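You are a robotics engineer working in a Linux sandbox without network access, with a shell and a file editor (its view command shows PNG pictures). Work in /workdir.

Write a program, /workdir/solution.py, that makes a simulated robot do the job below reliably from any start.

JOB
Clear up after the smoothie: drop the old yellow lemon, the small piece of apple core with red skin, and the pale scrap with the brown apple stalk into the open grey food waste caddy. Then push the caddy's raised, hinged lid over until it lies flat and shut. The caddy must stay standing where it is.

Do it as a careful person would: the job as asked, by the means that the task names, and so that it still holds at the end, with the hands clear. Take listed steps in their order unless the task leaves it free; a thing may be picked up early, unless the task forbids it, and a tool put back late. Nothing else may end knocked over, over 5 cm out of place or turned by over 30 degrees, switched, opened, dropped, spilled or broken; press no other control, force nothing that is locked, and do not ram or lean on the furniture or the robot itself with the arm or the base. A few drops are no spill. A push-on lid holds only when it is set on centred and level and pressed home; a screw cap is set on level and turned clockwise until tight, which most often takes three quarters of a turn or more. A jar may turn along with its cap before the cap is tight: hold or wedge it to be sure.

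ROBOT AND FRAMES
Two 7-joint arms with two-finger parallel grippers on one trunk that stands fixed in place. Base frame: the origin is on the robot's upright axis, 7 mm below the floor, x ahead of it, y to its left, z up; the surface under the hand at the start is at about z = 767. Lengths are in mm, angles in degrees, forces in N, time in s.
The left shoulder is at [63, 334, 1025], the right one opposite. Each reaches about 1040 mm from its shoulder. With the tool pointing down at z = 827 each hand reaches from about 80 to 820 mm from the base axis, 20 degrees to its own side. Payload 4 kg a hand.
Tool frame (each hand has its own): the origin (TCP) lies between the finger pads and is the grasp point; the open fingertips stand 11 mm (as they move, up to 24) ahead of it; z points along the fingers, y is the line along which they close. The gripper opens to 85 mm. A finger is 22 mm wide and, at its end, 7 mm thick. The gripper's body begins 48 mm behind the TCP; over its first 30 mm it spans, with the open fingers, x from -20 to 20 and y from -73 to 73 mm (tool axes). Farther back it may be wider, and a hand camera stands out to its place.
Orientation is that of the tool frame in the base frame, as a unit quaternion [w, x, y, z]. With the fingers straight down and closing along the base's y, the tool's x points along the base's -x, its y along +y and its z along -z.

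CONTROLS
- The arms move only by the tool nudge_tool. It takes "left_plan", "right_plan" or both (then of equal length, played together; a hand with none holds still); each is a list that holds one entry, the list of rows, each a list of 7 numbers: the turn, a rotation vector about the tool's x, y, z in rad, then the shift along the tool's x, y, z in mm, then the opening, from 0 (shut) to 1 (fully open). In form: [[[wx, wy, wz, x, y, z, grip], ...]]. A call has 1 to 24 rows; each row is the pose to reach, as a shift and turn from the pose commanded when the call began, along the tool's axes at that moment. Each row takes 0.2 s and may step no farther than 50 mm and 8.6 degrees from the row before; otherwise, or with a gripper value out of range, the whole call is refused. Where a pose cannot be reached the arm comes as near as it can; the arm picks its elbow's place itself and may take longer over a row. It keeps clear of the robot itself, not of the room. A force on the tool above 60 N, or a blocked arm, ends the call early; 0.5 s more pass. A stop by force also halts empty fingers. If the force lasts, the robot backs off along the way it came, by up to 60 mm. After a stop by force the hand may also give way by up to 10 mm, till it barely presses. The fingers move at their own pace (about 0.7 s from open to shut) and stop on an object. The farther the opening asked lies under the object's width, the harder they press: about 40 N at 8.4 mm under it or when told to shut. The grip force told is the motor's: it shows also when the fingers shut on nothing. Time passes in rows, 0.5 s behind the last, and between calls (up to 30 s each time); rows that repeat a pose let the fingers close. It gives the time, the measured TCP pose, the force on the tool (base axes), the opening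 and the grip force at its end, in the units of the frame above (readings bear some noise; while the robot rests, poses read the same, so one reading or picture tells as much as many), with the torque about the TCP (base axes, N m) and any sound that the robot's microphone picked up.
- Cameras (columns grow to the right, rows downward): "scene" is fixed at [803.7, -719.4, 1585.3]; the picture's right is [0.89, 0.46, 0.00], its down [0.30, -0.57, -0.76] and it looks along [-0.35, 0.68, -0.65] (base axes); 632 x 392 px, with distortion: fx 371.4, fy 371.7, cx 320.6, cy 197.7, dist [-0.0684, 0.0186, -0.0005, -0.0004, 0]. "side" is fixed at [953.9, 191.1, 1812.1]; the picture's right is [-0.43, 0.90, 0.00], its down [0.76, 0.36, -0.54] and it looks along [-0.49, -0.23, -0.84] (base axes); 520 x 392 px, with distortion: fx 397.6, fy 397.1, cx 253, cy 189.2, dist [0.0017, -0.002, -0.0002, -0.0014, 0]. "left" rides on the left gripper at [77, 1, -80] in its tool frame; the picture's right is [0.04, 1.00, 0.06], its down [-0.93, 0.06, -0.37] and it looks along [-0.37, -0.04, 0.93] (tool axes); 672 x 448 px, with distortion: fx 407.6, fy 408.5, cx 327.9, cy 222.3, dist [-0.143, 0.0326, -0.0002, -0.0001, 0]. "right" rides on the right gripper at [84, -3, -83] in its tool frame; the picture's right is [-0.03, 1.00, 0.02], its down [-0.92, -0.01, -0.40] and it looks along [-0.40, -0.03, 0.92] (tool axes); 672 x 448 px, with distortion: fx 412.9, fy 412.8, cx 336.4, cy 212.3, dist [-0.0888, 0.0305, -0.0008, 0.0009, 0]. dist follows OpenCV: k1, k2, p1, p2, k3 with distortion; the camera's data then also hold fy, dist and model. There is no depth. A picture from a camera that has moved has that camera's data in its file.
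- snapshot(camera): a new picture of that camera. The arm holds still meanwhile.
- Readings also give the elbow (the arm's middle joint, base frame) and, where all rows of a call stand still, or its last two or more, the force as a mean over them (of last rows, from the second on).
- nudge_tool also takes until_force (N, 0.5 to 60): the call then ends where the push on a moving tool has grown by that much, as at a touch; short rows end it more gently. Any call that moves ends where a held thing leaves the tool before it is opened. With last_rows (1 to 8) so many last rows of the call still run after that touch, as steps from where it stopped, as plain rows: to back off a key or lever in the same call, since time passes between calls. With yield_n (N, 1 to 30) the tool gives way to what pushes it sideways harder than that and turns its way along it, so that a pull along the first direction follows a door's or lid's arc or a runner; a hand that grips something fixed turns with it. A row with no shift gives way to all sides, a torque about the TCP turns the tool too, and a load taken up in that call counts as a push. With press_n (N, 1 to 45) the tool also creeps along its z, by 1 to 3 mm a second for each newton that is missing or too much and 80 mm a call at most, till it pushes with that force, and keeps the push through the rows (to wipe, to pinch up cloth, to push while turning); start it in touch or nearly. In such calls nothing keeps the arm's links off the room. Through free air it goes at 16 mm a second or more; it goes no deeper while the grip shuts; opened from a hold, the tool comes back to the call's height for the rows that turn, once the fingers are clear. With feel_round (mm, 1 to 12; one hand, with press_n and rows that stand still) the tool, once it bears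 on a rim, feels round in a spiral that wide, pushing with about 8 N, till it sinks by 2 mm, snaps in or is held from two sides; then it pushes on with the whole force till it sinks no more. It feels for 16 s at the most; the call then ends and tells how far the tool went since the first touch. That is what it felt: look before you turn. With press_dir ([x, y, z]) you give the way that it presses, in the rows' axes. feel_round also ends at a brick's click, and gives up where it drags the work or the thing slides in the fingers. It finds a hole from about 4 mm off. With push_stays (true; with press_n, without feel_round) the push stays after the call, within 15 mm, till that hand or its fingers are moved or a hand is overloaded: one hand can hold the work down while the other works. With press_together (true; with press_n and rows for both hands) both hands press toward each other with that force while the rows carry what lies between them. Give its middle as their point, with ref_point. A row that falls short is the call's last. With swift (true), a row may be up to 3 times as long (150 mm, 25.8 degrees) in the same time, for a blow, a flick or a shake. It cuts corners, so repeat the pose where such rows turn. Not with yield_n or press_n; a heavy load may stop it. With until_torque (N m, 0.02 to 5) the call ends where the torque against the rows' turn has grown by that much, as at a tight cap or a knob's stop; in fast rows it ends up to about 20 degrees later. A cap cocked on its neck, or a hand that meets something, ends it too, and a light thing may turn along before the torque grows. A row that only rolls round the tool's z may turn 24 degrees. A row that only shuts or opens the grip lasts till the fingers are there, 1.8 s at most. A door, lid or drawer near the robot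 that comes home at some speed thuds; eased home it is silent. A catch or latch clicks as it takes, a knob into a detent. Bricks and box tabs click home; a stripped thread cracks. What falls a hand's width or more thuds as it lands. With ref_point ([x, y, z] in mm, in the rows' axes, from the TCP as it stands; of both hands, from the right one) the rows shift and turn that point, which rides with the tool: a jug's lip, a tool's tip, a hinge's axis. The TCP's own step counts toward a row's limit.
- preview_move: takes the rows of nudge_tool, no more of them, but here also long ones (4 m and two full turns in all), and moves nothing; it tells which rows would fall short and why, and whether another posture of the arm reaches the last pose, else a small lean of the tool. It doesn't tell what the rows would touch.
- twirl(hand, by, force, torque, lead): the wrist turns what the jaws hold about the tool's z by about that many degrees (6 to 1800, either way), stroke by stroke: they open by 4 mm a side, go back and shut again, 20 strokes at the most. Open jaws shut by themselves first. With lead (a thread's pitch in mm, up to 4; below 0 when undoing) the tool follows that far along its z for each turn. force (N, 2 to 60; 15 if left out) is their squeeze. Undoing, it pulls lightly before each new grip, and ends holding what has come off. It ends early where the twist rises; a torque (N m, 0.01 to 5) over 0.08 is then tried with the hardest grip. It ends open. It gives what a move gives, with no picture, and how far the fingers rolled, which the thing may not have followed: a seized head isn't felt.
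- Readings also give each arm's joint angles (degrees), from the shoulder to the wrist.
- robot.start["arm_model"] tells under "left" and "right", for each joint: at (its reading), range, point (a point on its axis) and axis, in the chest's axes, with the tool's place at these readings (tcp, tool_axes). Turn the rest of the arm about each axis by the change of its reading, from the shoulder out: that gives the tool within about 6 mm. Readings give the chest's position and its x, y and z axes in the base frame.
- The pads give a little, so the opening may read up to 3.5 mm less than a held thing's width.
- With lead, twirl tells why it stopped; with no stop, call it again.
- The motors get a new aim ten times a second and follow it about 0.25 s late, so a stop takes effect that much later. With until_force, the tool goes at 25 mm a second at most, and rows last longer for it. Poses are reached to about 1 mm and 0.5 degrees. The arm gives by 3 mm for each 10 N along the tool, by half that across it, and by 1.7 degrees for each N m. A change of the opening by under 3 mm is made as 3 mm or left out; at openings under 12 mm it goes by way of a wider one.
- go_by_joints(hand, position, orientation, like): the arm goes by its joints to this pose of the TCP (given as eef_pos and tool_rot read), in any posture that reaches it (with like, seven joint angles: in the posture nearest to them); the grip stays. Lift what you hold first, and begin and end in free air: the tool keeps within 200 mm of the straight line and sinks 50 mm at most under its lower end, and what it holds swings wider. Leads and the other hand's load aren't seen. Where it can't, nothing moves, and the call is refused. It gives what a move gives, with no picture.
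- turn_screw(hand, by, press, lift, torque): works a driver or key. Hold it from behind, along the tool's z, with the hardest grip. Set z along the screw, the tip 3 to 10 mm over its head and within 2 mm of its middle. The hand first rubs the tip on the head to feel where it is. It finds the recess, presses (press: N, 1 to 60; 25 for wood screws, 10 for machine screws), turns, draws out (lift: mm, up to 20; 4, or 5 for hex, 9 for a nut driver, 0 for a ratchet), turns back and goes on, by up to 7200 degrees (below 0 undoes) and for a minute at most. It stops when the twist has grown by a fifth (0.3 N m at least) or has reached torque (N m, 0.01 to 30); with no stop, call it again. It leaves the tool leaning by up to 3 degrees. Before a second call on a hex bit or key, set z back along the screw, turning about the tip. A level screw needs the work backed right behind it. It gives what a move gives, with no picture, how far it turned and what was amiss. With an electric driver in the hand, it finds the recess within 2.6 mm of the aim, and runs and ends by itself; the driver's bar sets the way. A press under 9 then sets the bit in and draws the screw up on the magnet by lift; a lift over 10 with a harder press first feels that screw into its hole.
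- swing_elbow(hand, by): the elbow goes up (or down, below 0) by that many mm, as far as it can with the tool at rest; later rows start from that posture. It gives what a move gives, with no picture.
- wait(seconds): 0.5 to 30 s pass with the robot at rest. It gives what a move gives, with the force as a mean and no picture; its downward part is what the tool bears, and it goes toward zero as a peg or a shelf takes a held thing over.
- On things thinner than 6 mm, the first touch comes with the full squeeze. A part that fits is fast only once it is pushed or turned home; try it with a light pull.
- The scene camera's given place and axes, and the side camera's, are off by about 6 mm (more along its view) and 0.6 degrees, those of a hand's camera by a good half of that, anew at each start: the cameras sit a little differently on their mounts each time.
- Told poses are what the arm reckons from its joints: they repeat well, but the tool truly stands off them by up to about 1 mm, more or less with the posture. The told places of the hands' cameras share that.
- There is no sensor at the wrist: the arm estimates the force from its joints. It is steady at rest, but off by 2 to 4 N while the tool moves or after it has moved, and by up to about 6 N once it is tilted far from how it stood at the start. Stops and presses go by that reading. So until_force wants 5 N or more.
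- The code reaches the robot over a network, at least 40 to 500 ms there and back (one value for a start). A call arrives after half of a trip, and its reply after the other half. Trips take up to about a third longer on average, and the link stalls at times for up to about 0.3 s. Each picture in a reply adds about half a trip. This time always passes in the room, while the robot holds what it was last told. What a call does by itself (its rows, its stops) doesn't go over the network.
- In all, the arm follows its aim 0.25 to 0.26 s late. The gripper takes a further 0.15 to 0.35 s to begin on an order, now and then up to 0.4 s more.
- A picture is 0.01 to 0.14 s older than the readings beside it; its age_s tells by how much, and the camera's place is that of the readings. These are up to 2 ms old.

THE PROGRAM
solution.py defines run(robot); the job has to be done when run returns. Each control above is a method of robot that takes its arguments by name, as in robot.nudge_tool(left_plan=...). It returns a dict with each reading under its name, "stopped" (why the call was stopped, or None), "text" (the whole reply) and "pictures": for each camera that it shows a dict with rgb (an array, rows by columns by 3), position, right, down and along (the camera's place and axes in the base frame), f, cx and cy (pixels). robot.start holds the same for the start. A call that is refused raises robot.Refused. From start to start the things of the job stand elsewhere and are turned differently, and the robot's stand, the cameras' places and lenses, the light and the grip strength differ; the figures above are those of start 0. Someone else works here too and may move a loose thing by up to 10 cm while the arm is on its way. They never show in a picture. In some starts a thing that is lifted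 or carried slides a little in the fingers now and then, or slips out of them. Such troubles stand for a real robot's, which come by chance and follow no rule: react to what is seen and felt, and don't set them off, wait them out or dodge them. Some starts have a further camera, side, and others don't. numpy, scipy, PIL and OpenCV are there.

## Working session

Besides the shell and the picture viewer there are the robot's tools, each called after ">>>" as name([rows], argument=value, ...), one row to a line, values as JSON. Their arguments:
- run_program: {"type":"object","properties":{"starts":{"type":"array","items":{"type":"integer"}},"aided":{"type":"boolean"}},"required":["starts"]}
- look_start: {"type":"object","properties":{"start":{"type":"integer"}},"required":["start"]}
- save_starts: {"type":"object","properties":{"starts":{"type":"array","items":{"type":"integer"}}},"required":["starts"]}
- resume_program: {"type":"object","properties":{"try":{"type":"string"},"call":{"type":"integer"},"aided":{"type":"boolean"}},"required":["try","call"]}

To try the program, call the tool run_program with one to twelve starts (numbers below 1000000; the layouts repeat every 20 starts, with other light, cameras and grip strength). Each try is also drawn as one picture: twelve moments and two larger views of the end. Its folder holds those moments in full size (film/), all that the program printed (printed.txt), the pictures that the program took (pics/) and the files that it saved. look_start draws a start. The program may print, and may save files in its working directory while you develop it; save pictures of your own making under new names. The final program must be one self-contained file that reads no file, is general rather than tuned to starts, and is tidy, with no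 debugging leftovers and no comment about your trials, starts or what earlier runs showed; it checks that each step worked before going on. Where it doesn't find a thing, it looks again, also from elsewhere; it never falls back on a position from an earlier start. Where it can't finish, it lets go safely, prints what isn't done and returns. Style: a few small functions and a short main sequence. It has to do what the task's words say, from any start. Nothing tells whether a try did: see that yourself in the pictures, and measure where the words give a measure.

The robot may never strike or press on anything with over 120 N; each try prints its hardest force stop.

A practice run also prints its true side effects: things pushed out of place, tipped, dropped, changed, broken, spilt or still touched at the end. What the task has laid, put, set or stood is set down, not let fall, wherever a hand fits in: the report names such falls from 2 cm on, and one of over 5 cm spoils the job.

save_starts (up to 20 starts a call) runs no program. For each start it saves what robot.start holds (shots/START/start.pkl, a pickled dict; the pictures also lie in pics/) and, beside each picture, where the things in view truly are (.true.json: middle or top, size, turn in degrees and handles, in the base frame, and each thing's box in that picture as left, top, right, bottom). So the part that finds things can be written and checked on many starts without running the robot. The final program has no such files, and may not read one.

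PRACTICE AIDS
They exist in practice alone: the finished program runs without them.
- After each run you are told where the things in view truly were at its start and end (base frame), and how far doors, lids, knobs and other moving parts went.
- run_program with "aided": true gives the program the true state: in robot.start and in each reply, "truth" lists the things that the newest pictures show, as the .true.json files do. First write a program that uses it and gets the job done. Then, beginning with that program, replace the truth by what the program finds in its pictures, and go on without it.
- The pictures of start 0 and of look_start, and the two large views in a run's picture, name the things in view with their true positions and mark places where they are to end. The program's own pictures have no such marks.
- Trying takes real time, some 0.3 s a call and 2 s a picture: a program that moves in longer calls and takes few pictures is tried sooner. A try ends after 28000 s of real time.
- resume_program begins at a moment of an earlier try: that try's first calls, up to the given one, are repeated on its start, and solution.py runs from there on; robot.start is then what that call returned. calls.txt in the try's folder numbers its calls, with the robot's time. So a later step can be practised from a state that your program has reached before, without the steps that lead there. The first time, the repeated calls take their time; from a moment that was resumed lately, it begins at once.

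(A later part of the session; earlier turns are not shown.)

```bash
cd /workdir/dev && cat build.sh && cat p1_base.py p2_see.py
```

```text
#!/bin/sh
cd /workdir/dev
cat p1_base.py p2_see.py p3_items.py p4_arm.py p5_plan.py p6_job.py > ../solution.py
[ "$1" = final ] || cat p7_debug.py >> ../solution.py
python3 -c "import runpy;runpy.run_path('../solution.py')" && wc -l ../solution.py
"""Drop the lemon and the two apple scraps into the food waste caddy, then push its lid shut.

Lengths are in mm and angles in radians, in the robot's base frame.
"""
from contextlib import suppress
from dataclasses import dataclass, field, replace
from functools import cached_property, partial
from itertools import product

import cv2
import numpy as np
from scipy.spatial.transform import Rotation

DEG = np.pi / 180
UP = np.array([0.0, 0.0, 1.0])
LEMON, CORE, STALK, LID = "lemon", "apple core scrap", "apple stalk scrap", "lid"
BOARD_THICKNESS = 7.0
CUP_RADIUS, CUP_HEIGHT = 52.0, 242.0


class Trouble(Exception):
    """A step could not be planned or did not work."""


class Lost(Trouble):
    """An item is gone from the place where it lay or was held."""

    def __init__(self, message, place):
        super().__init__(message)
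        self.place = place


# ---------------------------------------------------------------- geometry

def norm(v):
    return np.linalg.norm(v, axis=-1)


def unit(v):
    return v / np.maximum(norm(v), 1e-9)[..., None]


def xyz(x, y, z):
    return np.stack(np.broadcast_arrays(x, y, z), -1).astype(float)


def heading(angle):
    return xyz(np.cos(angle), np.sin(angle), 0.0)


def bearing(v):
    return np.arctan2(v[..., 1], v[..., 0])


def turn(axis, angle):
    """Rotation matrices about the x, y or z axis (0, 1, 2), for an array of angles."""
    i, j = (axis + 1) % 3, (axis + 2) % 3
    m = np.zeros(np.shape(angle) + (3, 3))
    m[..., axis, axis] = 1
    m[..., i, i] = m[..., j, j] = np.cos(angle)
    m[..., j, i] = np.sin(angle)
    m[..., i, j] = -m[..., j, i]
    return m


def tool_axes(yaw, tilt, toward):
    """Tool pointing down, its camera on the side `yaw`, then its tip tilted toward a bearing."""
    return turn(2, toward) @ turn(1, -tilt) @ turn(2, yaw - toward) * [1, -1, -1]


def combinations(*values):
    """One flat array for each list of values, which together run through all combinations."""
    return [a.ravel() for a in np.meshgrid(*values, indexing="ij")]


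def corner_distance(a, b):
    """Signed distance to the region where two perpendicular signed distances are negative."""
    return np.hypot(np.maximum(a, 0), np.maximum(b, 0)) + np.minimum(np.maximum(a, b), 0)


def rounded_distance(x, y, half_x, half_y, radius):
    return corner_distance(abs(x) - half_x + radius, abs(y) - half_y + radius) - radius


def rounded_outline(half_x, half_y, radius, count):
    """Evenly spread short strokes along a rounded rectangle: x and y, each count by 2."""
    quarter = np.arange(4).repeat(8)
    angle = (quarter + np.tile(np.linspace(0, 1, 8), 4)) * np.pi / 2
    centres = np.sign(heading((quarter + 0.5) * np.pi / 2)) * [half_x - radius, half_y - radius, 0]
    line = np.resize(centres + radius * heading(angle), (33, 3))
    along = np.r_[0, np.cumsum(norm(np.diff(line, axis=0)))]
    at = np.arange(count)[:, None] * along[-1] / count + [0, 1]
    return np.interp(at, along, line[:, 0]), np.interp(at, along, line[:, 1])


@dataclass
class Caddy:
    """The caddy's pose and size. In its own frame x points to the hinge and z up from its foot."""
    foot: np.ndarray
    yaw: float
    scale: float
    lid: float = 85 * DEG

    HALF_X, HALF_Y, HEIGHT, LID_LENGTH = 94.5, 107.5, 187.0, 190.0

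    def to_base(self, local):
        return self.foot + self.scale * np.asarray(local) @ turn(2, self.yaw).T

    def to_local(self, points):
        return (points - self.foot) @ turn(2, self.yaw) / self.scale

    @property
    def mouth(self):
        return self.to_base([0, 0, self.HEIGHT])

    @classmethod
    def on_lid(cls, angle, along, across, off):
        """The local point that lies `along` the lid from the hinge and `off` it on the outside."""
        cos, sin = np.cos(angle), np.sin(angle)
        return xyz(cls.HALF_X - along * cos + off * sin, across, cls.HEIGHT + 1.5 + along * sin + off * cos)

    @classmethod
    def lid_strokes(cls, angle):
        x, y = rounded_outline(95, 109, 36, 40)
        return cls.on_lid(angle, x + 95, y, 6)[x[:, 0] > -70]

    def strokes(self):
        """Short local strokes along the edges that show in pictures: rim, handle and lid."""
        outer = xyz(*rounded_outline(self.HALF_X, self.HALF_Y, 35, 32), self.HEIGHT - 2)
        inner = xyz(*rounded_outline(self.HALF_X - 9, self.HALF_Y - 9, 27, 32), self.HEIGHT)
        x, y = np.concatenate([rounded_outline(123 + side, 117 + side, 12, 32) for side in (-3.5, 3.5)], 1)
        handle = xyz(x, y, 159 - 0.07 * x)[x[:, 0] > 0]
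        return np.concatenate([outer, inner, handle, self.lid_strokes(self.lid)])

    def body_distance(self, points):
        x, y, z = np.moveaxis(self.to_local(points), -1, 0)
        taper = 0.1 * (self.HEIGHT - np.clip(z, 0, self.HEIGHT))
        wall = rounded_distance(x, y, self.HALF_X - 5 - taper, self.HALF_Y - 5 - taper, 30)
        bail = np.hypot(rounded_distance(x, y, 123, 117, 12), np.minimum(x, 0))
        return self.scale * np.minimum(corner_distance(abs(wall) - 5, z - self.HEIGHT),
                                       np.hypot(bail, z - 155) - 9)

    def lid_distance(self, points):
        x, y, z = np.moveaxis(self.to_local(points) - self.on_lid(0, 0, 0, 0), -1, 0)
        cos, sin = np.cos(self.lid), np.sin(self.lid)
        along, off = z * sin - x * cos, x * sin + z * cos
        outline = np.minimum(rounded_distance(along - 95, y, 96, 110, 35),
                             rounded_distance(along - 190, y, 11, 32, 3))
        return self.scale * corner_distance(outline, abs(off - 5) - 7)

    def distance(self, points):
        return np.minimum(self.body_distance(points), self.lid_distance(points))

    def holds(self, point):
        x, y, _ = self.to_local(point)
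        return abs(x) < self.HALF_X and abs(y) < self.HALF_Y


def cup_distance(cup_foot, points):
    """Signed distance to the tall blender cup, which narrows toward its foot."""
    x, y, z = np.moveaxis(points - cup_foot, -1, 0)
    radius = CUP_RADIUS * np.clip(0.7 + 0.4 * z / CUP_HEIGHT, 0, 1)
    return corner_distance(np.hypot(x, y) - radius, z - CUP_HEIGHT)


# ---------------------------------------------------------------- pictures

def blur(image, sigma):
    return cv2.GaussianBlur(image.astype(np.float32), (0, 0), sigma)


def edge_field(image):
    """Edge strength (0 to 1) times the cosine and sine of twice the edge's direction."""
    d_row, d_col = np.gradient(image)
    square = d_row ** 2 + d_col ** 2
    return np.dstack([d_row ** 2 - d_col ** 2, -2 * d_row * d_col]) / (square + 0.02 ** 2)[..., None]


def doubled(direction):
    d = unit(direction)
    return np.stack([d[..., 0] ** 2 - d[..., 1] ** 2, 2 * d[..., 0] * d[..., 1]], -1)


def level_grid(z, pitch, centre=(680, 0), half=(520, 780)):
    """A level raster of points, x along its columns and y along its rows."""
    x, y = (np.arange(c - h, c + h, pitch) for c, h in zip(centre, half))
    return xyz(x[None, :], y[:, None], z)


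def colour_cast(picture):
    """The tint of the picture's brighter half, which is mostly the table."""
    colours = np.asarray(picture["rgb"], float).reshape(-1, 3) + 1
    grey = colours.mean(1, keepdims=True)
    return np.median((colours / grey)[grey[:, 0] >= np.median(grey)], 0)


class View:
    """One picture with its camera's data."""

    def __init__(self, camera, picture, cast):
        self.on_hand = camera in ("left", "right")
        self.rgb = blur(np.asarray(picture["rgb"]) / cast, 0.8)
        self.position = np.array(picture["position"], float)
        self.axes = np.array([picture[k] for k in ("right", "down", "along")], float)
        self.focal = np.array([picture["f"], picture.get("fy", picture["f"])])
        self.centre = np.array([picture["cx"], picture["cy"]])
        self.dist = picture.get("dist", np.zeros(5))
        self.free = np.pad(np.ones(np.subtract(self.rgb.shape[:2], 4), np.uint8), 2)

    def hide(self, corners):
        """Leave out the part of the picture that a solid with these corners covers."""
        cv2.fillConvexPoly(self.free, cv2.convexHull(self.project(corners).astype(np.int32)), 0)

    def project(self, points):
        x, y, z = np.moveaxis((points - self.position) @ self.axes.T, -1, 0)
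        x, y = x / np.maximum(z, 1), y / np.maximum(z, 1)
        k1, k2, p1, p2, k3 = self.dist
        r2 = np.minimum(x * x + y * y, 2)
        gain = 1 + r2 * (k1 + r2 * (k2 + r2 * k3)) + 2 * np.clip(p1 * y + p2 * x, -0.02, 0.02)
        return np.stack([x * gain + p2 * r2, y * gain + p1 * r2], -1) * self.focal + self.centre

    def sample(self, image, points):
        """The values of an image of this view at a raster of points; zero outside the picture."""
        return cv2.remap(image.astype(np.float32), self.project(points).astype(np.float32), None, cv2.INTER_LINEAR)

    def shows(self, points):
        return self.sample(self.free, points) > 0.5

    @cached_property
    def lightness(self):
        return np.log(self.rgb.mean(2) + 8)

    @cached_property
    def yellowness(self):
        return np.log((self.rgb[..., 1] + 6) / (self.rgb[..., 2] + 6))

    @cached_property
    def redness(self):
        return np.log((self.rgb[..., 0] + 6) / (self.rgb[..., 1] + 6))

    @cached_property
    def blue(self):
        return (self.redness < -0.2) & (self.redness + self.yellowness < -0.28)

    @cached_property
    def yellow(self):
        return (self.yellowness > 0.6) & (self.redness > -0.15) & (self.redness < 0.6)

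    @cached_property
    def edges(self):
        """The edge field, blurred from coarse to fine."""
        sharp = edge_field(self.lightness)
        return [blur(sharp, sigma) * sigma for sigma in ((6, 3, 1.5) if self.on_hand else (5, 3, 3))]


# ---------------------------------------------------------------- finding the table, the cup and the caddy

def find_table(views):
    """The table's height, from the level at which the blue board's outline agrees between views."""
    def agreement(z):
        grid = level_grid(z, 3)
        slopes = np.array([np.gradient(blur(v.sample(v.blue, grid), 1.5)) * (blur(v.shows(grid), 3) > 0.99)[None]
                           for v in views])
        return (slopes.sum(0) ** 2).sum() / max((slopes ** 2).sum(), 1e-6)

    coarse = max(np.arange(710, 830, 8), key=agreement)
    fine = max(coarse + np.arange(-6, 7, 1.5), key=agreement)
    if agreement(fine) < 1.2:
        raise Trouble("the board is not seen from two places")
    return fine - BOARD_THICKNESS / 2


def find_board(views, table):
    """Spots on the board, away from its edge."""
    grid = level_grid(table + BOARD_THICKNESS, 5)
    return grid[shrunk(grown(sum(view.sample(view.blue, grid) for view in views) > 1.5, 5), 12)]


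def in_sight(view, points, distance):
    """Which points are not hidden from the view by the solid with this distance function."""
    towards = unit(view.position - points)[..., None, :]
    return distance(points[..., None, :] + towards * np.arange(20, 460, 5)[:, None]).min(-1) > 0


def edge_match(view, strokes, level):
    """How well each stroke (any by count by 2 by 3) lies along an edge of the picture."""
    pixels = view.project(strokes).astype(np.float32)
    found = cv2.remap(view.edges[level], np.ascontiguousarray(pixels[..., 0, :]), None, cv2.INTER_LINEAR)
    return (found * doubled(pixels[..., 1, :] - pixels[..., 0, :])).sum(-1) * (1.0 if view.on_hand else 0.4)


def find_cup(views, table):
    """The foot of the blender cup: an upright column of red fruit under a round rim."""
    levels = [blur(sum(v.sample(v.redness > 0.3, level_grid(table + h, 4)) for v in views), 5)
              for h in range(40, 161, 30)]
    rough = level_grid(table, 4).reshape(-1, 3)[np.prod(levels, 0).argmax()]
    feet = level_grid(table, 2, rough[:2], (24, 24)).reshape(-1, 3)
    rim = xyz(*rounded_outline(47, 47, 46.9, 40), CUP_HEIGHT - 3)
    return feet[sum(edge_match(v, feet[:, None, None] + rim, 1).sum(1) for v in views).argmax()]


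def strokes_in_sight(view, caddy):
    strokes = caddy.strokes()
    return strokes[in_sight(view, caddy.to_base(strokes[:, 0]), caddy.distance)]


def refine_caddy(views, caddy, level, rounds=5, resize=True):
    """Shift, turn and scale the caddy onto the pictures' edges; gives the score and the caddy."""
    seen = [strokes_in_sight(view, caddy) for view in views]
    best = np.r_[caddy.foot, caddy.yaw, caddy.scale]
    spread = np.array([9, 9, 0, 4 * DEG, 0.025 * resize]) / 2 ** level
    random = np.random.default_rng(level)
    for _ in range(rounds):
        tries = best + spread * random.normal(size=(70, 5))
        tries[:, 4] = np.clip(tries[:, 4], 0.85, 1.15)
        shape = (turn(2, -tries[:, 3]) * tries[:, 4, None, None])[:, None]
        score = sum(edge_match(v, s @ shape + tries[:, None, None, :3], level).sum(1) for v, s in zip(views, seen))
        best = tries[np.argsort(score)[-5:]].mean(0)
        spread = spread * 0.75
    return score.max(), replace(caddy, foot=best[:3], yaw=best[3], scale=best[4])


def rim_candidates(views, table, count=5):
    """Caddies at the places where the views agree on a rounded rectangle at the rim's height."""
    found = []
    for scale in (0.93, 1.0, 1.07):
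        grid = level_grid(table + scale * Caddy.HEIGHT, 4)
        edges = blur(sum(edge_field(v.sample(v.lightness, grid) / 2) * (blur(v.shows(grid), 1) > 0.99)[..., None]
                         for v in views), 1.5)
        rim = xyz(*rounded_outline(Caddy.HALF_X - 5, Caddy.HALF_Y - 5, 31, 80), 0) * scale / 4
        for yaw in np.arange(0, 180, 6) * DEG:
            strokes = (rim @ turn(2, -yaw))[..., :2]
            column, row = np.round(strokes[:, 0] + 40).astype(int).T
            kernel = np.zeros((81, 81, 2), np.float32)
            kernel[row, column] = doubled(strokes[:, 1] - strokes[:, 0])
            score = sum(cv2.filter2D(edges[..., i], -1, kernel[..., i]) for i in range(2))
            peaks = (score == cv2.dilate(score, np.ones((15, 15)))) & (score > 0.6 * score.max())
            found += [(s, Caddy(xyz(x, y, table), yaw, scale)) for s, (x, y, _) in zip(score[peaks], grid[peaks])]
    kept = []
    for _, caddy in sorted(found, key=lambda f: -f[0]):
        if len(kept) < count and all(norm(caddy.foot - k.foot) > 25 for k in kept):
            kept.append(caddy)
    return [replace(c, yaw=c.yaw + k * np.pi / 2) for c in kept for k in range(4)]


def fit_caddy(views, guesses, resize=True):
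    """The best of several guesses, each refined from coarse to fine, with its score."""
    for level, keep in enumerate((4, 2, 1)):
        fits = sorted((refine_caddy(views, g, level, 3 + 2 * level, resize) for g in guesses), key=lambda f: -f[0])
        guesses = [caddy for _, caddy in fits[:keep]]
    return fits[0]


def find_lid(from_above, from_aside, caddy):
    """The lid's angle: zero if an evenly shaded face covers the mouth, else where its outline shows best."""
    def score(angle):
        strokes = caddy.to_base(caddy.lid_strokes(angle))[None]
        return sum(edge_match(view, strokes, 1).sum() for view in (from_above, *from_aside))

    mouth = caddy.to_base(level_grid(Caddy.HEIGHT + 8, 5, (0, 0), (65, 75)))
    shades = from_above.sample(from_above.lightness, mouth)[from_above.shows(mouth)]
    if shades.size > 100 and np.ptp(np.percentile(shades, [5, 95])) < 0.55:
        return 0.0
    return max(np.arange(15, 110, 2.5) * DEG, key=score)
```

```bash
cd /workdir/dev && cat p3_items.py p4_arm.py
```

```text
# ---------------------------------------------------------------- finding the lemon and the scraps

@dataclass
class Item:
    """A thing to throw away: the spot on which it lies, and its outline relative to that spot."""
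    name: str
    spot: np.ndarray
    outline: np.ndarray
    area: float
    on_board: bool
    alone: bool = True

    def middle(self, yaw):
        """How far, toward each yaw, the middle between the outline's two ends lies from the spot."""
        along = heading(yaw) @ self.outline.T
        return (along.min(-1) + along.max(-1)) / 2

    def width(self, yaw):
        """The width between jaws that are parallel to each yaw."""
        return np.ptp(heading(yaw + np.pi / 2) @ self.outline.T, axis=-1)

    @property
    def axis(self):
        """The yaw of the jaws between which the item is narrowest."""
        yaws = np.arange(0, 180, 2) * DEG
        weights = np.exp(-self.width(yaws) / 0.5)
        return np.angle((weights * np.exp(2j * yaws)).sum()) / 2


def disc(radius):
    return cv2.getStructuringElement(cv2.MORPH_ELLIPSE, (2 * int(radius) + 1,) * 2)


def grown(mask, radius):
    return cv2.dilate(mask.astype(np.uint8), disc(radius)) > 0


def shrunk(mask, radius):
    return ~grown(~mask, radius)


def blobs(mask, least, most, margin):
    """For each patch of a fitting pixel count: a window round it, and its convex hull in that window."""
    _, labels, stats, _ = cv2.connectedComponentsWithStats(mask.astype(np.uint8))
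    for label, (left, top, width, height, count) in enumerate(stats):
        if label and least <= count <= most:
            window = np.s_[max(top - margin, 0):top + height + margin, max(left - margin, 0):left + width + margin]
            patch = (labels[window] == label).astype(np.uint8)
            yield window, cv2.fillConvexPoly(patch, cv2.convexHull(cv2.findNonZero(patch)), 1) > 0


def surface(table, on_board):
    return table + BOARD_THICKNESS * on_board


def find_lemons(view, table, **region):
    """Yellow ovals of a lemon's size, corrected for the slant at which they are seen."""
    grid = level_grid(table + 28, 2, **region)
    for window, patch in blobs(view.sample(view.yellow, grid) > 0.5, 450, 1800, 8):
        points = grid[window][patch]
        middle = np.average(points, 0, norm(points - view.position) ** -4)
        slant = (middle - view.position)[:2] / (middle - view.position)[2]
        variances, axes = np.linalg.eigh(np.cov(points[:, :2].T) - np.outer(slant, slant) * 28 ** 2 / 4)
        short, long = 2 * np.sqrt(np.maximum(variances, 0))
        around = grid[window][grown(patch, 4) & ~patch][None]
        if 22 < short < 37 and long < 52 and view.shows(around).all():
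            on_board = view.sample(view.blue, around).mean() > 0.5
            outline = heading(np.arange(0, 360, 5) * DEG) * [long, short, 0] @ turn(2, -bearing(axes[:, 1]))
            yield Item(LEMON, xyz(*middle[:2], surface(table, on_board)), outline, np.pi * short * long, on_board)


def background(image, size):
    return cv2.medianBlur(np.clip(image * 100 + 128.5, 0, 255).astype(np.uint8), size) / 100 - 1.28


def find_scraps(view, table, **region):
    """Small patches of pale flesh and red skin on the board or the table."""
    grid = level_grid(table + BOARD_THICKNESS + 4, 1, **region)
    yellowness, redness, blue, bright = (view.sample(image, grid) for image in (
        view.yellowness, view.redness, view.blue, view.lightness > np.percentile(view.lightness, 70) - 1.2))
    shown, board = view.shows(grid), background(blue, 61) > 0.5
    flesh = (yellowness - background(yellowness, 61) > 0.08) & (yellowness > 0.06) & (bright > 0.5)
    skin = redness - np.maximum(background(redness, 61), 0) > 0.2
    island = shrunk(grown(blue > 0.5, 18), 20) & (yellowness + redness > -0.15)
    mask = grown(shrunk((flesh | skin | island) & shown, 2), 2)
    for window, patch in blobs(shrunk(grown(mask, 3), 3), 70, 900, 45):
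        points = grid[window][patch]
        middle = points.mean(0)
        if shown[window][grown(patch, 3)].all() and norm(points - middle).max() < 28 and flesh[window][patch].sum() > 40:
            on_board = board[window][patch].mean() > 0.3
            around = grown(patch, 40) & ~grown(patch, 10)
            alone = mask[window][around].sum() < 40 and shown[window][around].mean() > 0.8
            ray = middle - view.position
            spot = middle + ray * (surface(table, on_board) + 5 - middle[2]) / ray[2] - 5 * UP
            outline = grid[window][patch & ~shrunk(patch, 1)] - middle
            yield Item(CORE if len(points) > 345 else STALK, spot, outline, len(points), on_board, alone)


# ---------------------------------------------------------------- the arms

UPPER_ARM, FOREARM, HAND, WIDEST = 420.8, 314.4, 309.5, 85.0
FIRM_HOLD, SOFT_HOLD = 16.0, 3.2
JOINT_LOW = np.array([-170, -120, -170, 16, -170, -113, -165]) * DEG
JOINT_HIGH = np.array([170, 120, 170, 140, 170, 113, 165]) * DEG
# Where a hand goes to look: x, y to its own side, z, inward turn and slant of its view. It waits at the last.
LOOKOUTS = [(390, 190, 1340, 5, 8), (560, 90, 1330, 0, 18), (400, 540, 1340, 28, 18)]
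JOINT_SIGNS = {"left": np.array([-1, 1, 1, 1, 1, 1, 1]), "right": np.array([1, 1, -1, 1, -1, 1, -1])}


def fingertip(opening):
    """How far the fingertips stand ahead of the TCP."""
    return np.sqrt(57.15 ** 2 - (opening / 2 - 5.2) ** 2) - 33.15


def tip_depth(axes, opening):
    """How far the lowest corner of the fingertips lies under the TCP."""
    down = abs(axes[..., 2, :])
    return down[..., 0] * 11 + down[..., 1] * (opening / 2 + 7) + down[..., 2] * fingertip(opening)


def low_corner(axes, opening):
    """The way from the TCP to the lowest point between the fingertips."""
    return fingertip(opening) * axes[..., 2] - 11 * np.sign(axes[..., 2, :1].round(3)) * axes[..., 0]


def finger_strokes(opening):
    """Short strokes along those edges of the finger pads that the hand's camera sees, in the tool frame."""
    corners = [(-11, 0, -30), (-11, 0, 0), (11, 0, 0), (11, 7, 0), (11, 7, -30)] + xyz(0, opening / 2, fingertip(opening))
    shares = np.linspace(0.1, 0.9, 6)[:, None, None] + [[0], [0.02]]
    strokes = np.concatenate([a + shares * (b - a) for a, b in zip(corners, corners[1:])])
    return np.concatenate([strokes, strokes * [1, -1, 1]])


def hand_balls(opening, load=None):
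    """Balls (x, y, z, radius in the tool frame) that cover wrist, cameras, fingers and load."""
    tip, half = fingertip(opening), opening / 2
    wrist = [(0, 0, z, r) for z, r in ((-270, 55), (-230, 48), (-195, 47), (-160, 47), (-125, 45), (-95, 42))]
    fittings = [(-50, 0, -122, 22), (58, 0, -155, 22), (58, 0, -110, 14), (88, 0, -97, 24), (0, 0, -68, 24)]
    side = [(58, 30, -155, 22), (0, 41 + half / 4, -85, 24), (0, 41 + half / 4, -62, 24),
            (0, half + 17, tip - 57, 20), (0, half + 9, tip - 40, 15), (0, half + 4, tip - 20, 12),
            (6, half + 3, tip - 5, 6), (-6, half + 3, tip - 5, 6)]
    held = {None: [], LEMON: [(14, 0, 4, 32), (-14, 0, 4, 32)]}.get(load, [(16, 0, 20, 22), (-16, 0, 20, 22)])
    return np.array(wrist + fittings + side + [(x, -y, z, r) for x, y, z, r in side] + held, float)


def within_range(joints):
    return np.all((joints > JOINT_LOW) & (joints < JOINT_HIGH), -1)


class Arm:
    """One arm: its model, its last readings and its moves."""

    def __init__(self, robot, name):
        self.robot, self.name = robot, name
        self.side = 1 if name == "left" else -1
        self.shoulder = np.array(robot.start["chest position"]) + [60, 330 * self.side, 0]
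        self.grip, self.load, self.heard = WIDEST, None, ""
        self.note(robot.start)
        picture = robot.start["pictures"][name]
        self.lens = (picture["position"] - self.tcp) @ self.axes
        self.lens_error = np.zeros(3)
        self.lens_pitch = np.arccos(picture["along"] @ self.axes[:, 2])
        x, y, z, inward, slant = np.transpose(LOOKOUTS)
        yaw = -self.side * inward * DEG
        self.lookouts = self.inverse(xyz(x, y * self.side, z), tool_axes(yaw, self.lens_pitch + slant * DEG, yaw))

    def forward(self, joints):
        """Elbow, wrist, TCP and tool axes for arrays of joint angles."""
        q = np.moveaxis(joints, -1, 0)
        upper = turn(2, q[0]) @ turn(1, q[1])
        fore = upper @ turn(2, q[2]) @ turn(1, q[3])
        axes = fore @ turn(2, q[4]) @ turn(1, q[5]) @ turn(2, q[6]) * [-1, -1, 1]
        elbow = self.shoulder + UPPER_ARM * upper[..., 2]
        wrist = elbow + FOREARM * fore[..., 2]
        return elbow, wrist, wrist + HAND * axes[..., 2], axes

    def inverse(self, tcp, axes, swing=0.0):
        """Joint angles for arrays of poses; `swing` is the third joint, which leans the elbow."""
        reach = tcp - HAND * axes[..., 2] - self.shoulder
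        q4 = np.arccos(np.clip((norm(reach) ** 2 - UPPER_ARM ** 2 - FOREARM ** 2) / (2 * UPPER_ARM * FOREARM), -1, 1))
        q3 = swing + 0 * q4
        ahead, aside = FOREARM * np.sin(q4) * np.cos(q3), FOREARM * np.sin(q4) * np.sin(q3)
        radial = np.sqrt(np.maximum(norm(reach[..., :2]) ** 2 - aside ** 2, 1))
        q1 = bearing(reach) - np.arctan2(aside, radial)
        q2 = np.arctan2(radial, reach[..., 2]) - np.arctan2(ahead, UPPER_ARM + FOREARM * np.cos(q4))
        rest = np.swapaxes(turn(2, q1) @ turn(1, q2) @ turn(2, q3) @ turn(1, q4), -1, -2) @ axes * [-1, -1, 1]
        flip = np.where(rest[..., 0, 2] < 0, -1, 1)
        q5 = np.arctan2(flip * rest[..., 1, 2], flip * rest[..., 0, 2])
        q7 = np.arctan2(flip * rest[..., 2, 1], -flip * rest[..., 2, 0])
        return np.stack([q1, q2, q3, q4, q5, flip * np.arccos(np.clip(rest[..., 2, 2], -1, 1)), q7], -1)

    def balls(self, joints, hand):
        """Centres and radii of balls that cover the links and the given hand."""
        elbow, wrist, tcp, axes = self.forward(joints)
        links = np.concatenate([np.linspace(self.shoulder, elbow, 8, axis=-2)[..., 3:, :],
                                np.linspace(elbow, wrist, 7, axis=-2)[..., 1:, :]], -2)
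        centres = np.concatenate([links, tcp[..., None, :] + hand[:, :3] @ np.swapaxes(axes, -1, -2)], -2)
        return centres, np.r_[54, 54, 54, 64, 75, 64, 52, 48, 48, 55, 62, hand[:, 3]]

    def note(self, reply):
        w, x, y, z = reply[f"{self.name}_tool_rot"]
        self.axes = Rotation.from_quat([x, y, z, w]).as_matrix()
        self.tcp = np.array(reply[f"{self.name}_eef_pos"], float)
        self.joints = np.array(reply[f"{self.name}_joint angles"]) * JOINT_SIGNS[self.name] * DEG
        self.opening = float(np.clip(reply[f"{self.name}_opening"], 0, WIDEST))
        self.squeeze = reply[f"{self.name}_grasp_force"]
        self.heard += " ".join(line for line in reply["text"].splitlines() if line.startswith("heard"))
        if self.load and self.squeeze < 2 and not (self.load == LEMON and self.sees_lemon_held()):
            name, self.load = self.load, None
            raise Lost(f"the {name} slipped out of the fingers", self.tcp)
        return reply["stopped"]

    def nudge(self, rows, **options):
        plan = [[[*map(float, row), float(self.grip / WIDEST)] for row in rows]]
        return self.note(self.robot.nudge_tool(**{f"{self.name}_plan": plan}, **options))

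    def rows_to(self, tcp, axes):
        return np.hstack([Rotation.from_matrix(self.axes.T @ axes).as_rotvec(), (tcp - self.tcp) @ self.axes])

    def slide(self, tcp, axes=None, step=20, **options):
        """Move the tool along a straight line; gives the reason if the move was stopped."""
        row = self.rows_to(tcp, self.axes if axes is None else axes)
        count = int(np.clip(np.ceil(max(norm(row[3:]) / step, norm(row[:3]) / (5 * DEG))), 1, 24))
        return self.nudge(np.linspace(0, row, count + 1)[1:], **options)

    def go(self, tcp, axes=None, step=20):
        """Slide through free air, and check that the tool has got there."""
        stopped = self.slide(tcp, axes, step)
        if stopped or norm(self.tcp - tcp) > 8:
            raise Trouble(stopped or f"the {self.name} hand fell short")

        self.grip = np.clip(opening, 0, WIDEST)
        self.nudge(np.zeros((2, 6)))

    def rest(self, seconds):
        self.nudge(np.zeros((5 * seconds, 6)))

    def grip_firmly(self, narrowest):
        """Shut the jaws in their smallest steps till they hold without crushing; tells whether they do."""
        while self.squeeze < FIRM_HOLD and self.opening > narrowest and self.grip > 0:
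            self.set_grip(self.grip - 3.2)
        return self.squeeze >= FIRM_HOLD and self.opening > narrowest

    def grip_softly(self, width):
        """Creep onto a soft thing till the jaws hold it with a few newtons; tells whether they do.

        They would bite if aimed more than 1 mm under its width, and they make no step under 3 mm,
        so each closer aim is approached anew from a wider opening.
        """
        aim, enough = width + 2, SOFT_HOLD
        for _ in range(14):
            for wider in (7, 2.3, 0):
                self.set_grip(aim + wider)
            if self.squeeze > enough:
                self.rest(2)
            if self.squeeze > enough:
                return True
            aim = min(self.opening + 0.24 * self.squeeze - 1, aim + 0.2)
            enough -= 0.3 * (self.squeeze > 1.5)
        return False

    def sees_lemon_held(self):
        view = self.look()
        return view.sample(view.yellow, self.tcp + level_grid(0, 3, (4, 0), (9, 15)) @ self.axes.T).mean() > 0.6

    def swing_to(self, joints):
        """Go straight through joint space, in pieces short enough for the tool to stay on course."""
        pieces = int(np.ceil(max(abs(joints - self.joints)[:6].max() / (50 * DEG), 1)))
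        for between in np.linspace(self.joints, joints, pieces + 1)[1:]:
            _, _, tcp, axes = self.forward(np.linspace(self.joints, between, 25)[1:])
            try:
                stopped = self.note(self.robot.go_by_joints(
                    hand=self.name, position=tcp[-1].tolist(), like=(between * JOINT_SIGNS[self.name] / DEG).tolist(),
                    orientation=np.roll(Rotation.from_matrix(axes[-1]).as_quat(), 1).tolist()))
            except self.robot.Refused:
                stopped = self.nudge(self.rows_to(tcp, axes))
            if stopped:
                raise Trouble(stopped)

    def look(self, picture=None):
        view = take_view(self.robot, self.name, picture)
        view.position += self.lens_error @ view.axes
        finger = [*product((-15, 15), (-4, 12), [4]), *product((-19, 19), (-8, 36), [-55])]
        for side in (1, -1):
            view.hide(self.tcp + (finger + xyz(0, self.opening / 2, fingertip(self.opening))) * [1, side, 1] @ self.axes.T)
        return view

    def calibrate(self, views):
        """Correct the camera's place by where the fingers show in its views; the last one is from here."""
        strokes = (self.tcp + finger_strokes(self.opening) @ self.axes.T - views[-1].position) @ views[-1].axes.T
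        for pitch in (1, 0.2):
            tries = self.lens_error + xyz(*combinations(*[np.arange(-8, 9) * pitch] * 3)) * [1, 1, 1.8]
            match = sum(edge_match(v, v.position + (strokes - tries[:, None, None]) @ v.axes, 2) for v in views)
            self.lens_error = tries[match.sum(1).argmax()]
        for view in views:
            view.position += self.lens_error @ view.axes


def take_view(robot, camera, picture=None):
    """A view from the given picture of this camera, or else from a new one."""
    picture = picture or robot.snapshot(camera=camera)["pictures"][camera]
    return View(camera, picture, colour_cast(robot.start["pictures"][camera]))
```

```bash
cd /workdir/dev && cat p5_plan.py
```

```text
# ---------------------------------------------------------------- planning

ROUGH_TABLE, CLUTTER_HEIGHT, TALLEST, TRUNK_FRONT = 767.0, 120.0, 425.0, 140.0
SWINGS = np.array([0, -30, 30, -60, 60]) * DEG


@dataclass
class Scene:
    """What is known of the table and what stands on it."""
    robot: object
    arms: list
    table: float = ROUGH_TABLE
    cup: np.ndarray = None
    caddy: Caddy = None
    board: np.ndarray = None
    items: dict = field(default_factory=dict)
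    undone: set = field(default_factory=lambda: {LEMON, CORE, STALK, LID})

    def other(self, arm):
        return self.arms[arm is self.arms[0]]

    def bare_spots(self, lifted=None):
        """The spots of the board that no item lies near."""
        spots = self.board
        for item in self.items.values():
            spots = spots[(norm(spots - item.spot) > 75) | (item.name == lifted)]
        return spots

    def distance(self, points):
        """Signed distance to the tall things; until they are found, to where any of them could be."""
        if self.caddy is None:
            return corner_distance(280 - points[..., 0], points[..., 2] - self.table - TALLEST)
        return np.minimum(self.caddy.distance(points), cup_distance(self.cup, points))

    def clearance(self, arm, joints, hand, other_joints=None):
        """For each posture, the least gap to caddy, cup, trunk and other arm (waiting, unless told otherwise)."""
        centres, radii = arm.balls(joints, hand)
        gaps = self.distance(centres)
        gaps[..., -len(hand):] = np.minimum(gaps, centres[..., 0] - TRUNK_FRONT)[..., -len(hand):]
        other = self.other(arm)
        elbow, wrist, tcp, _ = other.forward(other.lookouts[-1] if other_joints is None else other_joints)
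        for point in (elbow, (elbow + wrist) / 2, wrist, 0.3 * wrist + 0.7 * tcp):
            gaps = np.minimum(gaps, norm(centres - point) - 120)
        return (gaps - radii).min(-1)


@dataclass
class Reach:
    """A straight stroke of the tool, from a posture in free air to the place of the work."""
    cost: float
    joints: np.ndarray
    begin: np.ndarray
    end: np.ndarray
    axes: np.ndarray


def best_reach(scene, arm, begin, end, axes, cost, hand, least_gap, end_scene=None):
    """The cheapest of many strokes that the arm can follow with room to spare, or None.

    With `end_scene` the stroke changes the scene, so only its two ends have to be clear.
    """
    index, swing = combinations(np.arange(len(cost)), SWINGS)
    joints = arm.inverse(end[index], axes[index], swing)
    index, swing = index[within_range(joints)], swing[within_range(joints)]
    order = np.argsort(cost[index] + 0.5 * abs(swing))
    best = None
    for batch in np.array_split(order, len(order) // 1500 + 1):
        i, base = index[batch], cost[index[batch]] + 0.5 * abs(swing[batch])
        if not len(i) or best and best.cost < base[0]:
            break
        joints = arm.inverse(np.linspace(begin[i], end[i], 6), axes[i], swing[batch])
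        if end_scene:
            gaps = np.array([scene.clearance(arm, joints[0], hand), end_scene.clearance(arm, joints[-1], hand)])
        else:
            gaps = scene.clearance(arm, joints, hand)
        fine = within_range(joints).all(0) & (np.ptp(joints, axis=0).max(-1) < 50 * DEG) & (gaps.min(0) > least_gap)
        total = (base + (np.maximum(35 - gaps.min(0), 0) / 15) ** 2 + (np.maximum(45 - gaps[0], 0) / 30) ** 2
                 + 0.15 * abs(joints[0] - arm.joints).max(-1) + 3 * np.maximum(28 * DEG - joints[..., 3].min(0), 0))
        k = np.where(fine, total, np.inf).argmin()
        if fine[k] and (best is None or total[k] < best.cost):
            best = Reach(total[k], joints[0, k], begin[i[k]], end[i[k]], axes[i[k]])
    return best


def jaw_opening(item):
    return WIDEST if item.name == LEMON else 56.0


def lemon_grasps(item, axes, askew):
    """TCP places and costs for grasps across the lemon's waist, as deep as the table allows."""
    radius = item.width(item.axis) / 2
    depth = np.minimum((tip_depth(axes, 2 * radius) + 4 - radius) / axes[:, 2, 2], 4)
    return item.spot + radius * UP + depth[:, None] * axes[..., 2], (askew / 7) ** 2


def scrap_grasps(item, axes, askew, yaw, pitch):
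    """TCP places and costs for grasps of a scrap.

    An upright hand is centred on it and takes it across. A tilted one reaches it only with the fingers'
    lowest corner, which goes to its middle and holds the three-cornered core best from end to end.
    """
    cost = (askew / 20) ** 2
    if item.name == CORE:
        across = (askew / 10) ** 2 + np.interp(abs(pitch) / DEG, [10, 25], [0, 3])
        cost = np.minimum(across, 1.5 + ((90 - askew) / 12) ** 2)
    ahead = np.sign(pitch) * np.interp(abs(pitch) / DEG, [0, 10, 20, 35, 50], [-11, -6, -1.5, 1.5, 2.5])
    ahead += (askew > 45) * 1.5 * item.middle(yaw)
    aim = item.spot + heading(yaw) * ahead[:, None] + heading(yaw + np.pi / 2) * item.middle(yaw + np.pi / 2)[:, None]
    return aim - low_corner(axes, 15), cost


def plan_grasp(scene, arm, item):
    """Take the item in a way that suits its shape, with the hand as upright as it can be."""
    rolls = [0, -8, 8, -16, 16, -24, 24] if item.name == LEMON else [0]
    twist, pitch, roll, steep = combinations(np.arange(0, 360, 5) * DEG, np.arange(-30, 63, 3) * DEG,
                                             np.array(rolls) * DEG, [1, 0])
    yaw, askew = item.axis + twist, np.arcsin(abs(np.sin(twist))) / DEG
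    axes = turn(2, yaw) @ turn(1, -pitch) @ turn(0, roll) * [1, -1, -1]
    end, cost = lemon_grasps(item, axes, askew) if item.name == LEMON else scrap_grasps(item, axes, askew, yaw, pitch)
    cost += (pitch / (36 * DEG)) ** 2 + (roll / (18 * DEG)) ** 2 + 0.1 * (1 - steep)
    begin = end + 125 * unit(steep[:, None] * UP - axes[..., 2])
    return best_reach(scene, arm, begin, end, axes, cost, hand_balls(jaw_opening(item)), 7)


def release_opening(name):
    return 74.0 if name == LEMON else 50.0


def plan_drop(scene, arm, name):
    """Lower the item into the caddy, as deep as the hand fits."""
    caddy = scene.caddy
    x, y, depth, yaw, tilt, toward = combinations(
        [-30, -10, 10], [-30, 0, 30], [70, 45, 20, 0], np.arange(0, 360, 22.5) * DEG + caddy.yaw,
        np.arange(0, 50, 8) * DEG, np.arange(-60, 61, 30) * DEG + bearing(caddy.foot - arm.shoulder))
    end = caddy.to_base(xyz(x, y, caddy.HEIGHT - depth))
    begin = caddy.to_base(xyz(x, y, caddy.HEIGHT + 85))
    cost = (70 - depth) / 70 + (tilt / (45 * DEG)) ** 2 + np.hypot(x, y) / 100
    return best_reach(scene, arm, begin, end, tool_axes(yaw, tilt, toward), cost,
                      hand_balls(release_opening(name), name), 16)


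def cost_of(reach):
    return reach.cost if reach else 100.0


def plan_set_down(scene, arm, item, grasp, next_arm):
    """Lay the item on a bare spot of the board, placed and turned to suit the arm that takes it next."""
    spots = scene.bare_spots(item.name)
    awkward = norm(spots - next_arm.shoulder) + 2 * np.maximum(110 - scene.distance(spots + 150 * UP), 0)
    plans, tried = [], []
    for spot in spots[np.argsort(awkward)]:
        if len(tried) > 2 and plans or any(norm(spot - t) < 40 for t in tried):
            continue
        tried.append(spot)
        angle = np.arange(-180, 180, 10) * DEG
        askew = np.sin(bearing(grasp.axes[:, 0]) + angle - bearing(spot - next_arm.shoulder))
        end = spot + turn(2, angle) @ (grasp.end - item.spot)
        reach = best_reach(scene, arm, end + 30 * UP, end, turn(2, angle) @ grasp.axes, 4 * askew ** 2,
                           hand_balls(jaw_opening(item)), 12)
        if reach:
            laid = replace(item, spot=spot, outline=item.outline @ grasp.axes @ reach.axes.T, on_board=True)
            plans.append((reach.cost + cost_of(plan_grasp(scene, next_arm, laid)), reach, laid))
    if not plans:
        raise Trouble("no bare spot on the board is within reach")
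    return min(plans, key=lambda plan: plan[0])[1:]


def plan_look(scene, arm, spot):
    """Hold the hand's camera over the spot, with nothing in between."""
    yaw, slant, distance = combinations(np.arange(0, 360, 15) * DEG, np.arange(-15, 50, 5) * DEG, [330, 400, 480, 600])
    lens = spot - distance[:, None] * tool_axes(yaw, slant, yaw)[..., 2]
    axes = tool_axes(yaw, slant + arm.lens_pitch - 5 * DEG, yaw)
    hidden = scene.distance(np.linspace(spot, lens, 40)).min(0) < 15
    cost = (slant / (25 * DEG)) ** 2 + distance / 150 + 5 * hidden
    tcp = lens - axes @ arm.lens
    return best_reach(scene, arm, tcp, tcp, axes, cost, hand_balls(WIDEST), 30)


def plan_push(scene, arm):
    """Push the back of the lid near its top with the shut fingers, so that it goes over."""
    caddy = scene.caddy
    across, yaw, tilt, toward = combinations([0, -50, 50], np.arange(0, 360, 30) * DEG + caddy.yaw,
                                             np.arange(0, 71, 7) * DEG, np.arange(0, 360, 15) * DEG)
    axes = tool_axes(yaw, tilt, toward)
    goal = max(caddy.lid - 30 * DEG, 8 * DEG)
    begin = caddy.to_base(caddy.on_lid(caddy.lid, 158, across, 70))
    end = caddy.to_base(caddy.on_lid(goal, 158, across, 20))
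    cost = abs(across) / 200 + (tilt / (60 * DEG)) ** 2 + 0.5 * axes[..., 2] @ heading(caddy.yaw)
    return best_reach(scene, arm, *(tip - fingertip(0) * axes[..., 2] for tip in (begin, end)), axes, cost,
                      hand_balls(0), 15, replace(scene, caddy=replace(caddy, lid=goal - 12 * DEG)))


def plan_touch(scene, arm, points):
    """Come down toward one of the points with a corner of the shut fingers, and stop 35 mm short of it."""
    index, yaw, tilt = combinations(np.arange(len(points)), np.arange(0, 360, 10) * DEG, np.arange(0, 50, 4) * DEG)
    axes = tool_axes(yaw, tilt, yaw)
    end = points[index] - low_corner(axes, 0)
    return best_reach(scene, arm, end + 110 * UP, end + 35 * UP, axes, (tilt / (30 * DEG)) ** 2, hand_balls(0), 10)


def plan_route(scene, arm, goal):
    """Postures on the way to `goal` that keep clear of everything, found by refining random detours."""
    hand, other_joints = hand_balls(arm.opening, arm.load), scene.other(arm).joints
    least_gap = min(25, scene.clearance(arm, np.array([arm.joints, goal]), hand, other_joints).min() - 4)

    def judge(vias):
        corners = np.concatenate([0 * vias[:, :1] + arm.joints, vias, 0 * vias[:, :1] + goal], 1)
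        joints = np.linspace(corners[:, :-1], corners[:, 1:], 16, axis=2).reshape(len(vias), -1, 7)
        gaps = scene.clearance(arm, joints, hand, other_joints)
        _, wrist, tcp, _ = arm.forward(joints)
        height = np.minimum(tcp[..., 2], wrist[..., 2] - 120) - scene.table
        floor = min(CLUTTER_HEIGHT, height[0, 0] - 10, height[0, -1] - 10)
        cruise = min(CLUTTER_HEIGHT + 40, max(height[0, 0], height[0, -1]))
        risk = (np.maximum(65 - gaps, 0) / 15) ** 2 + (np.maximum(cruise - height, 0) / 30) ** 2
        if arm.load:
            risk += np.maximum(110 - norm((tcp - scene.cup)[..., :2]), 0) / 20 + np.maximum(height - 200, 0) / 200
        steps = norm(np.diff(tcp, axis=1)) + 100 * norm(np.diff(joints, axis=1))
        fault = np.maximum(least_gap - gaps.min(1), 0) + np.maximum(floor - height.min(1), 0)
        return (steps * (1 + (risk[:, 1:] + risk[:, :-1]) / 2)).sum(1) + 300 * fault, fault

    straight = np.linspace(arm.joints, goal, 4)[None, 1:3]
    (straight_cost,), (straight_fault,) = judge(straight)
    random = np.random.default_rng(0)
    kept = straight
    for spread in np.geomspace(0.5, 0.04, 12):
        noise = random.normal(size=(250, 2, 7)) + random.normal(size=(250, 1, 7))
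        noise *= spread * random.random((250, 1, 1)) * [1, 1, 0.5, 1, 0.5, 1, 0.7]
        vias = np.concatenate([kept, np.clip(random.choice(kept, 250) + noise, JOINT_LOW, JOINT_HIGH)])
        cost, fault = judge(vias)
        kept = vias[np.argsort(cost)[:12]]
    if not straight_fault and straight_cost < 1.15 * cost.min():
        return [goal]
    if fault[cost.argmin()] > 2:
        raise Trouble(f"no clear way for the {arm.name} arm")
    return [*kept[0], goal]
```

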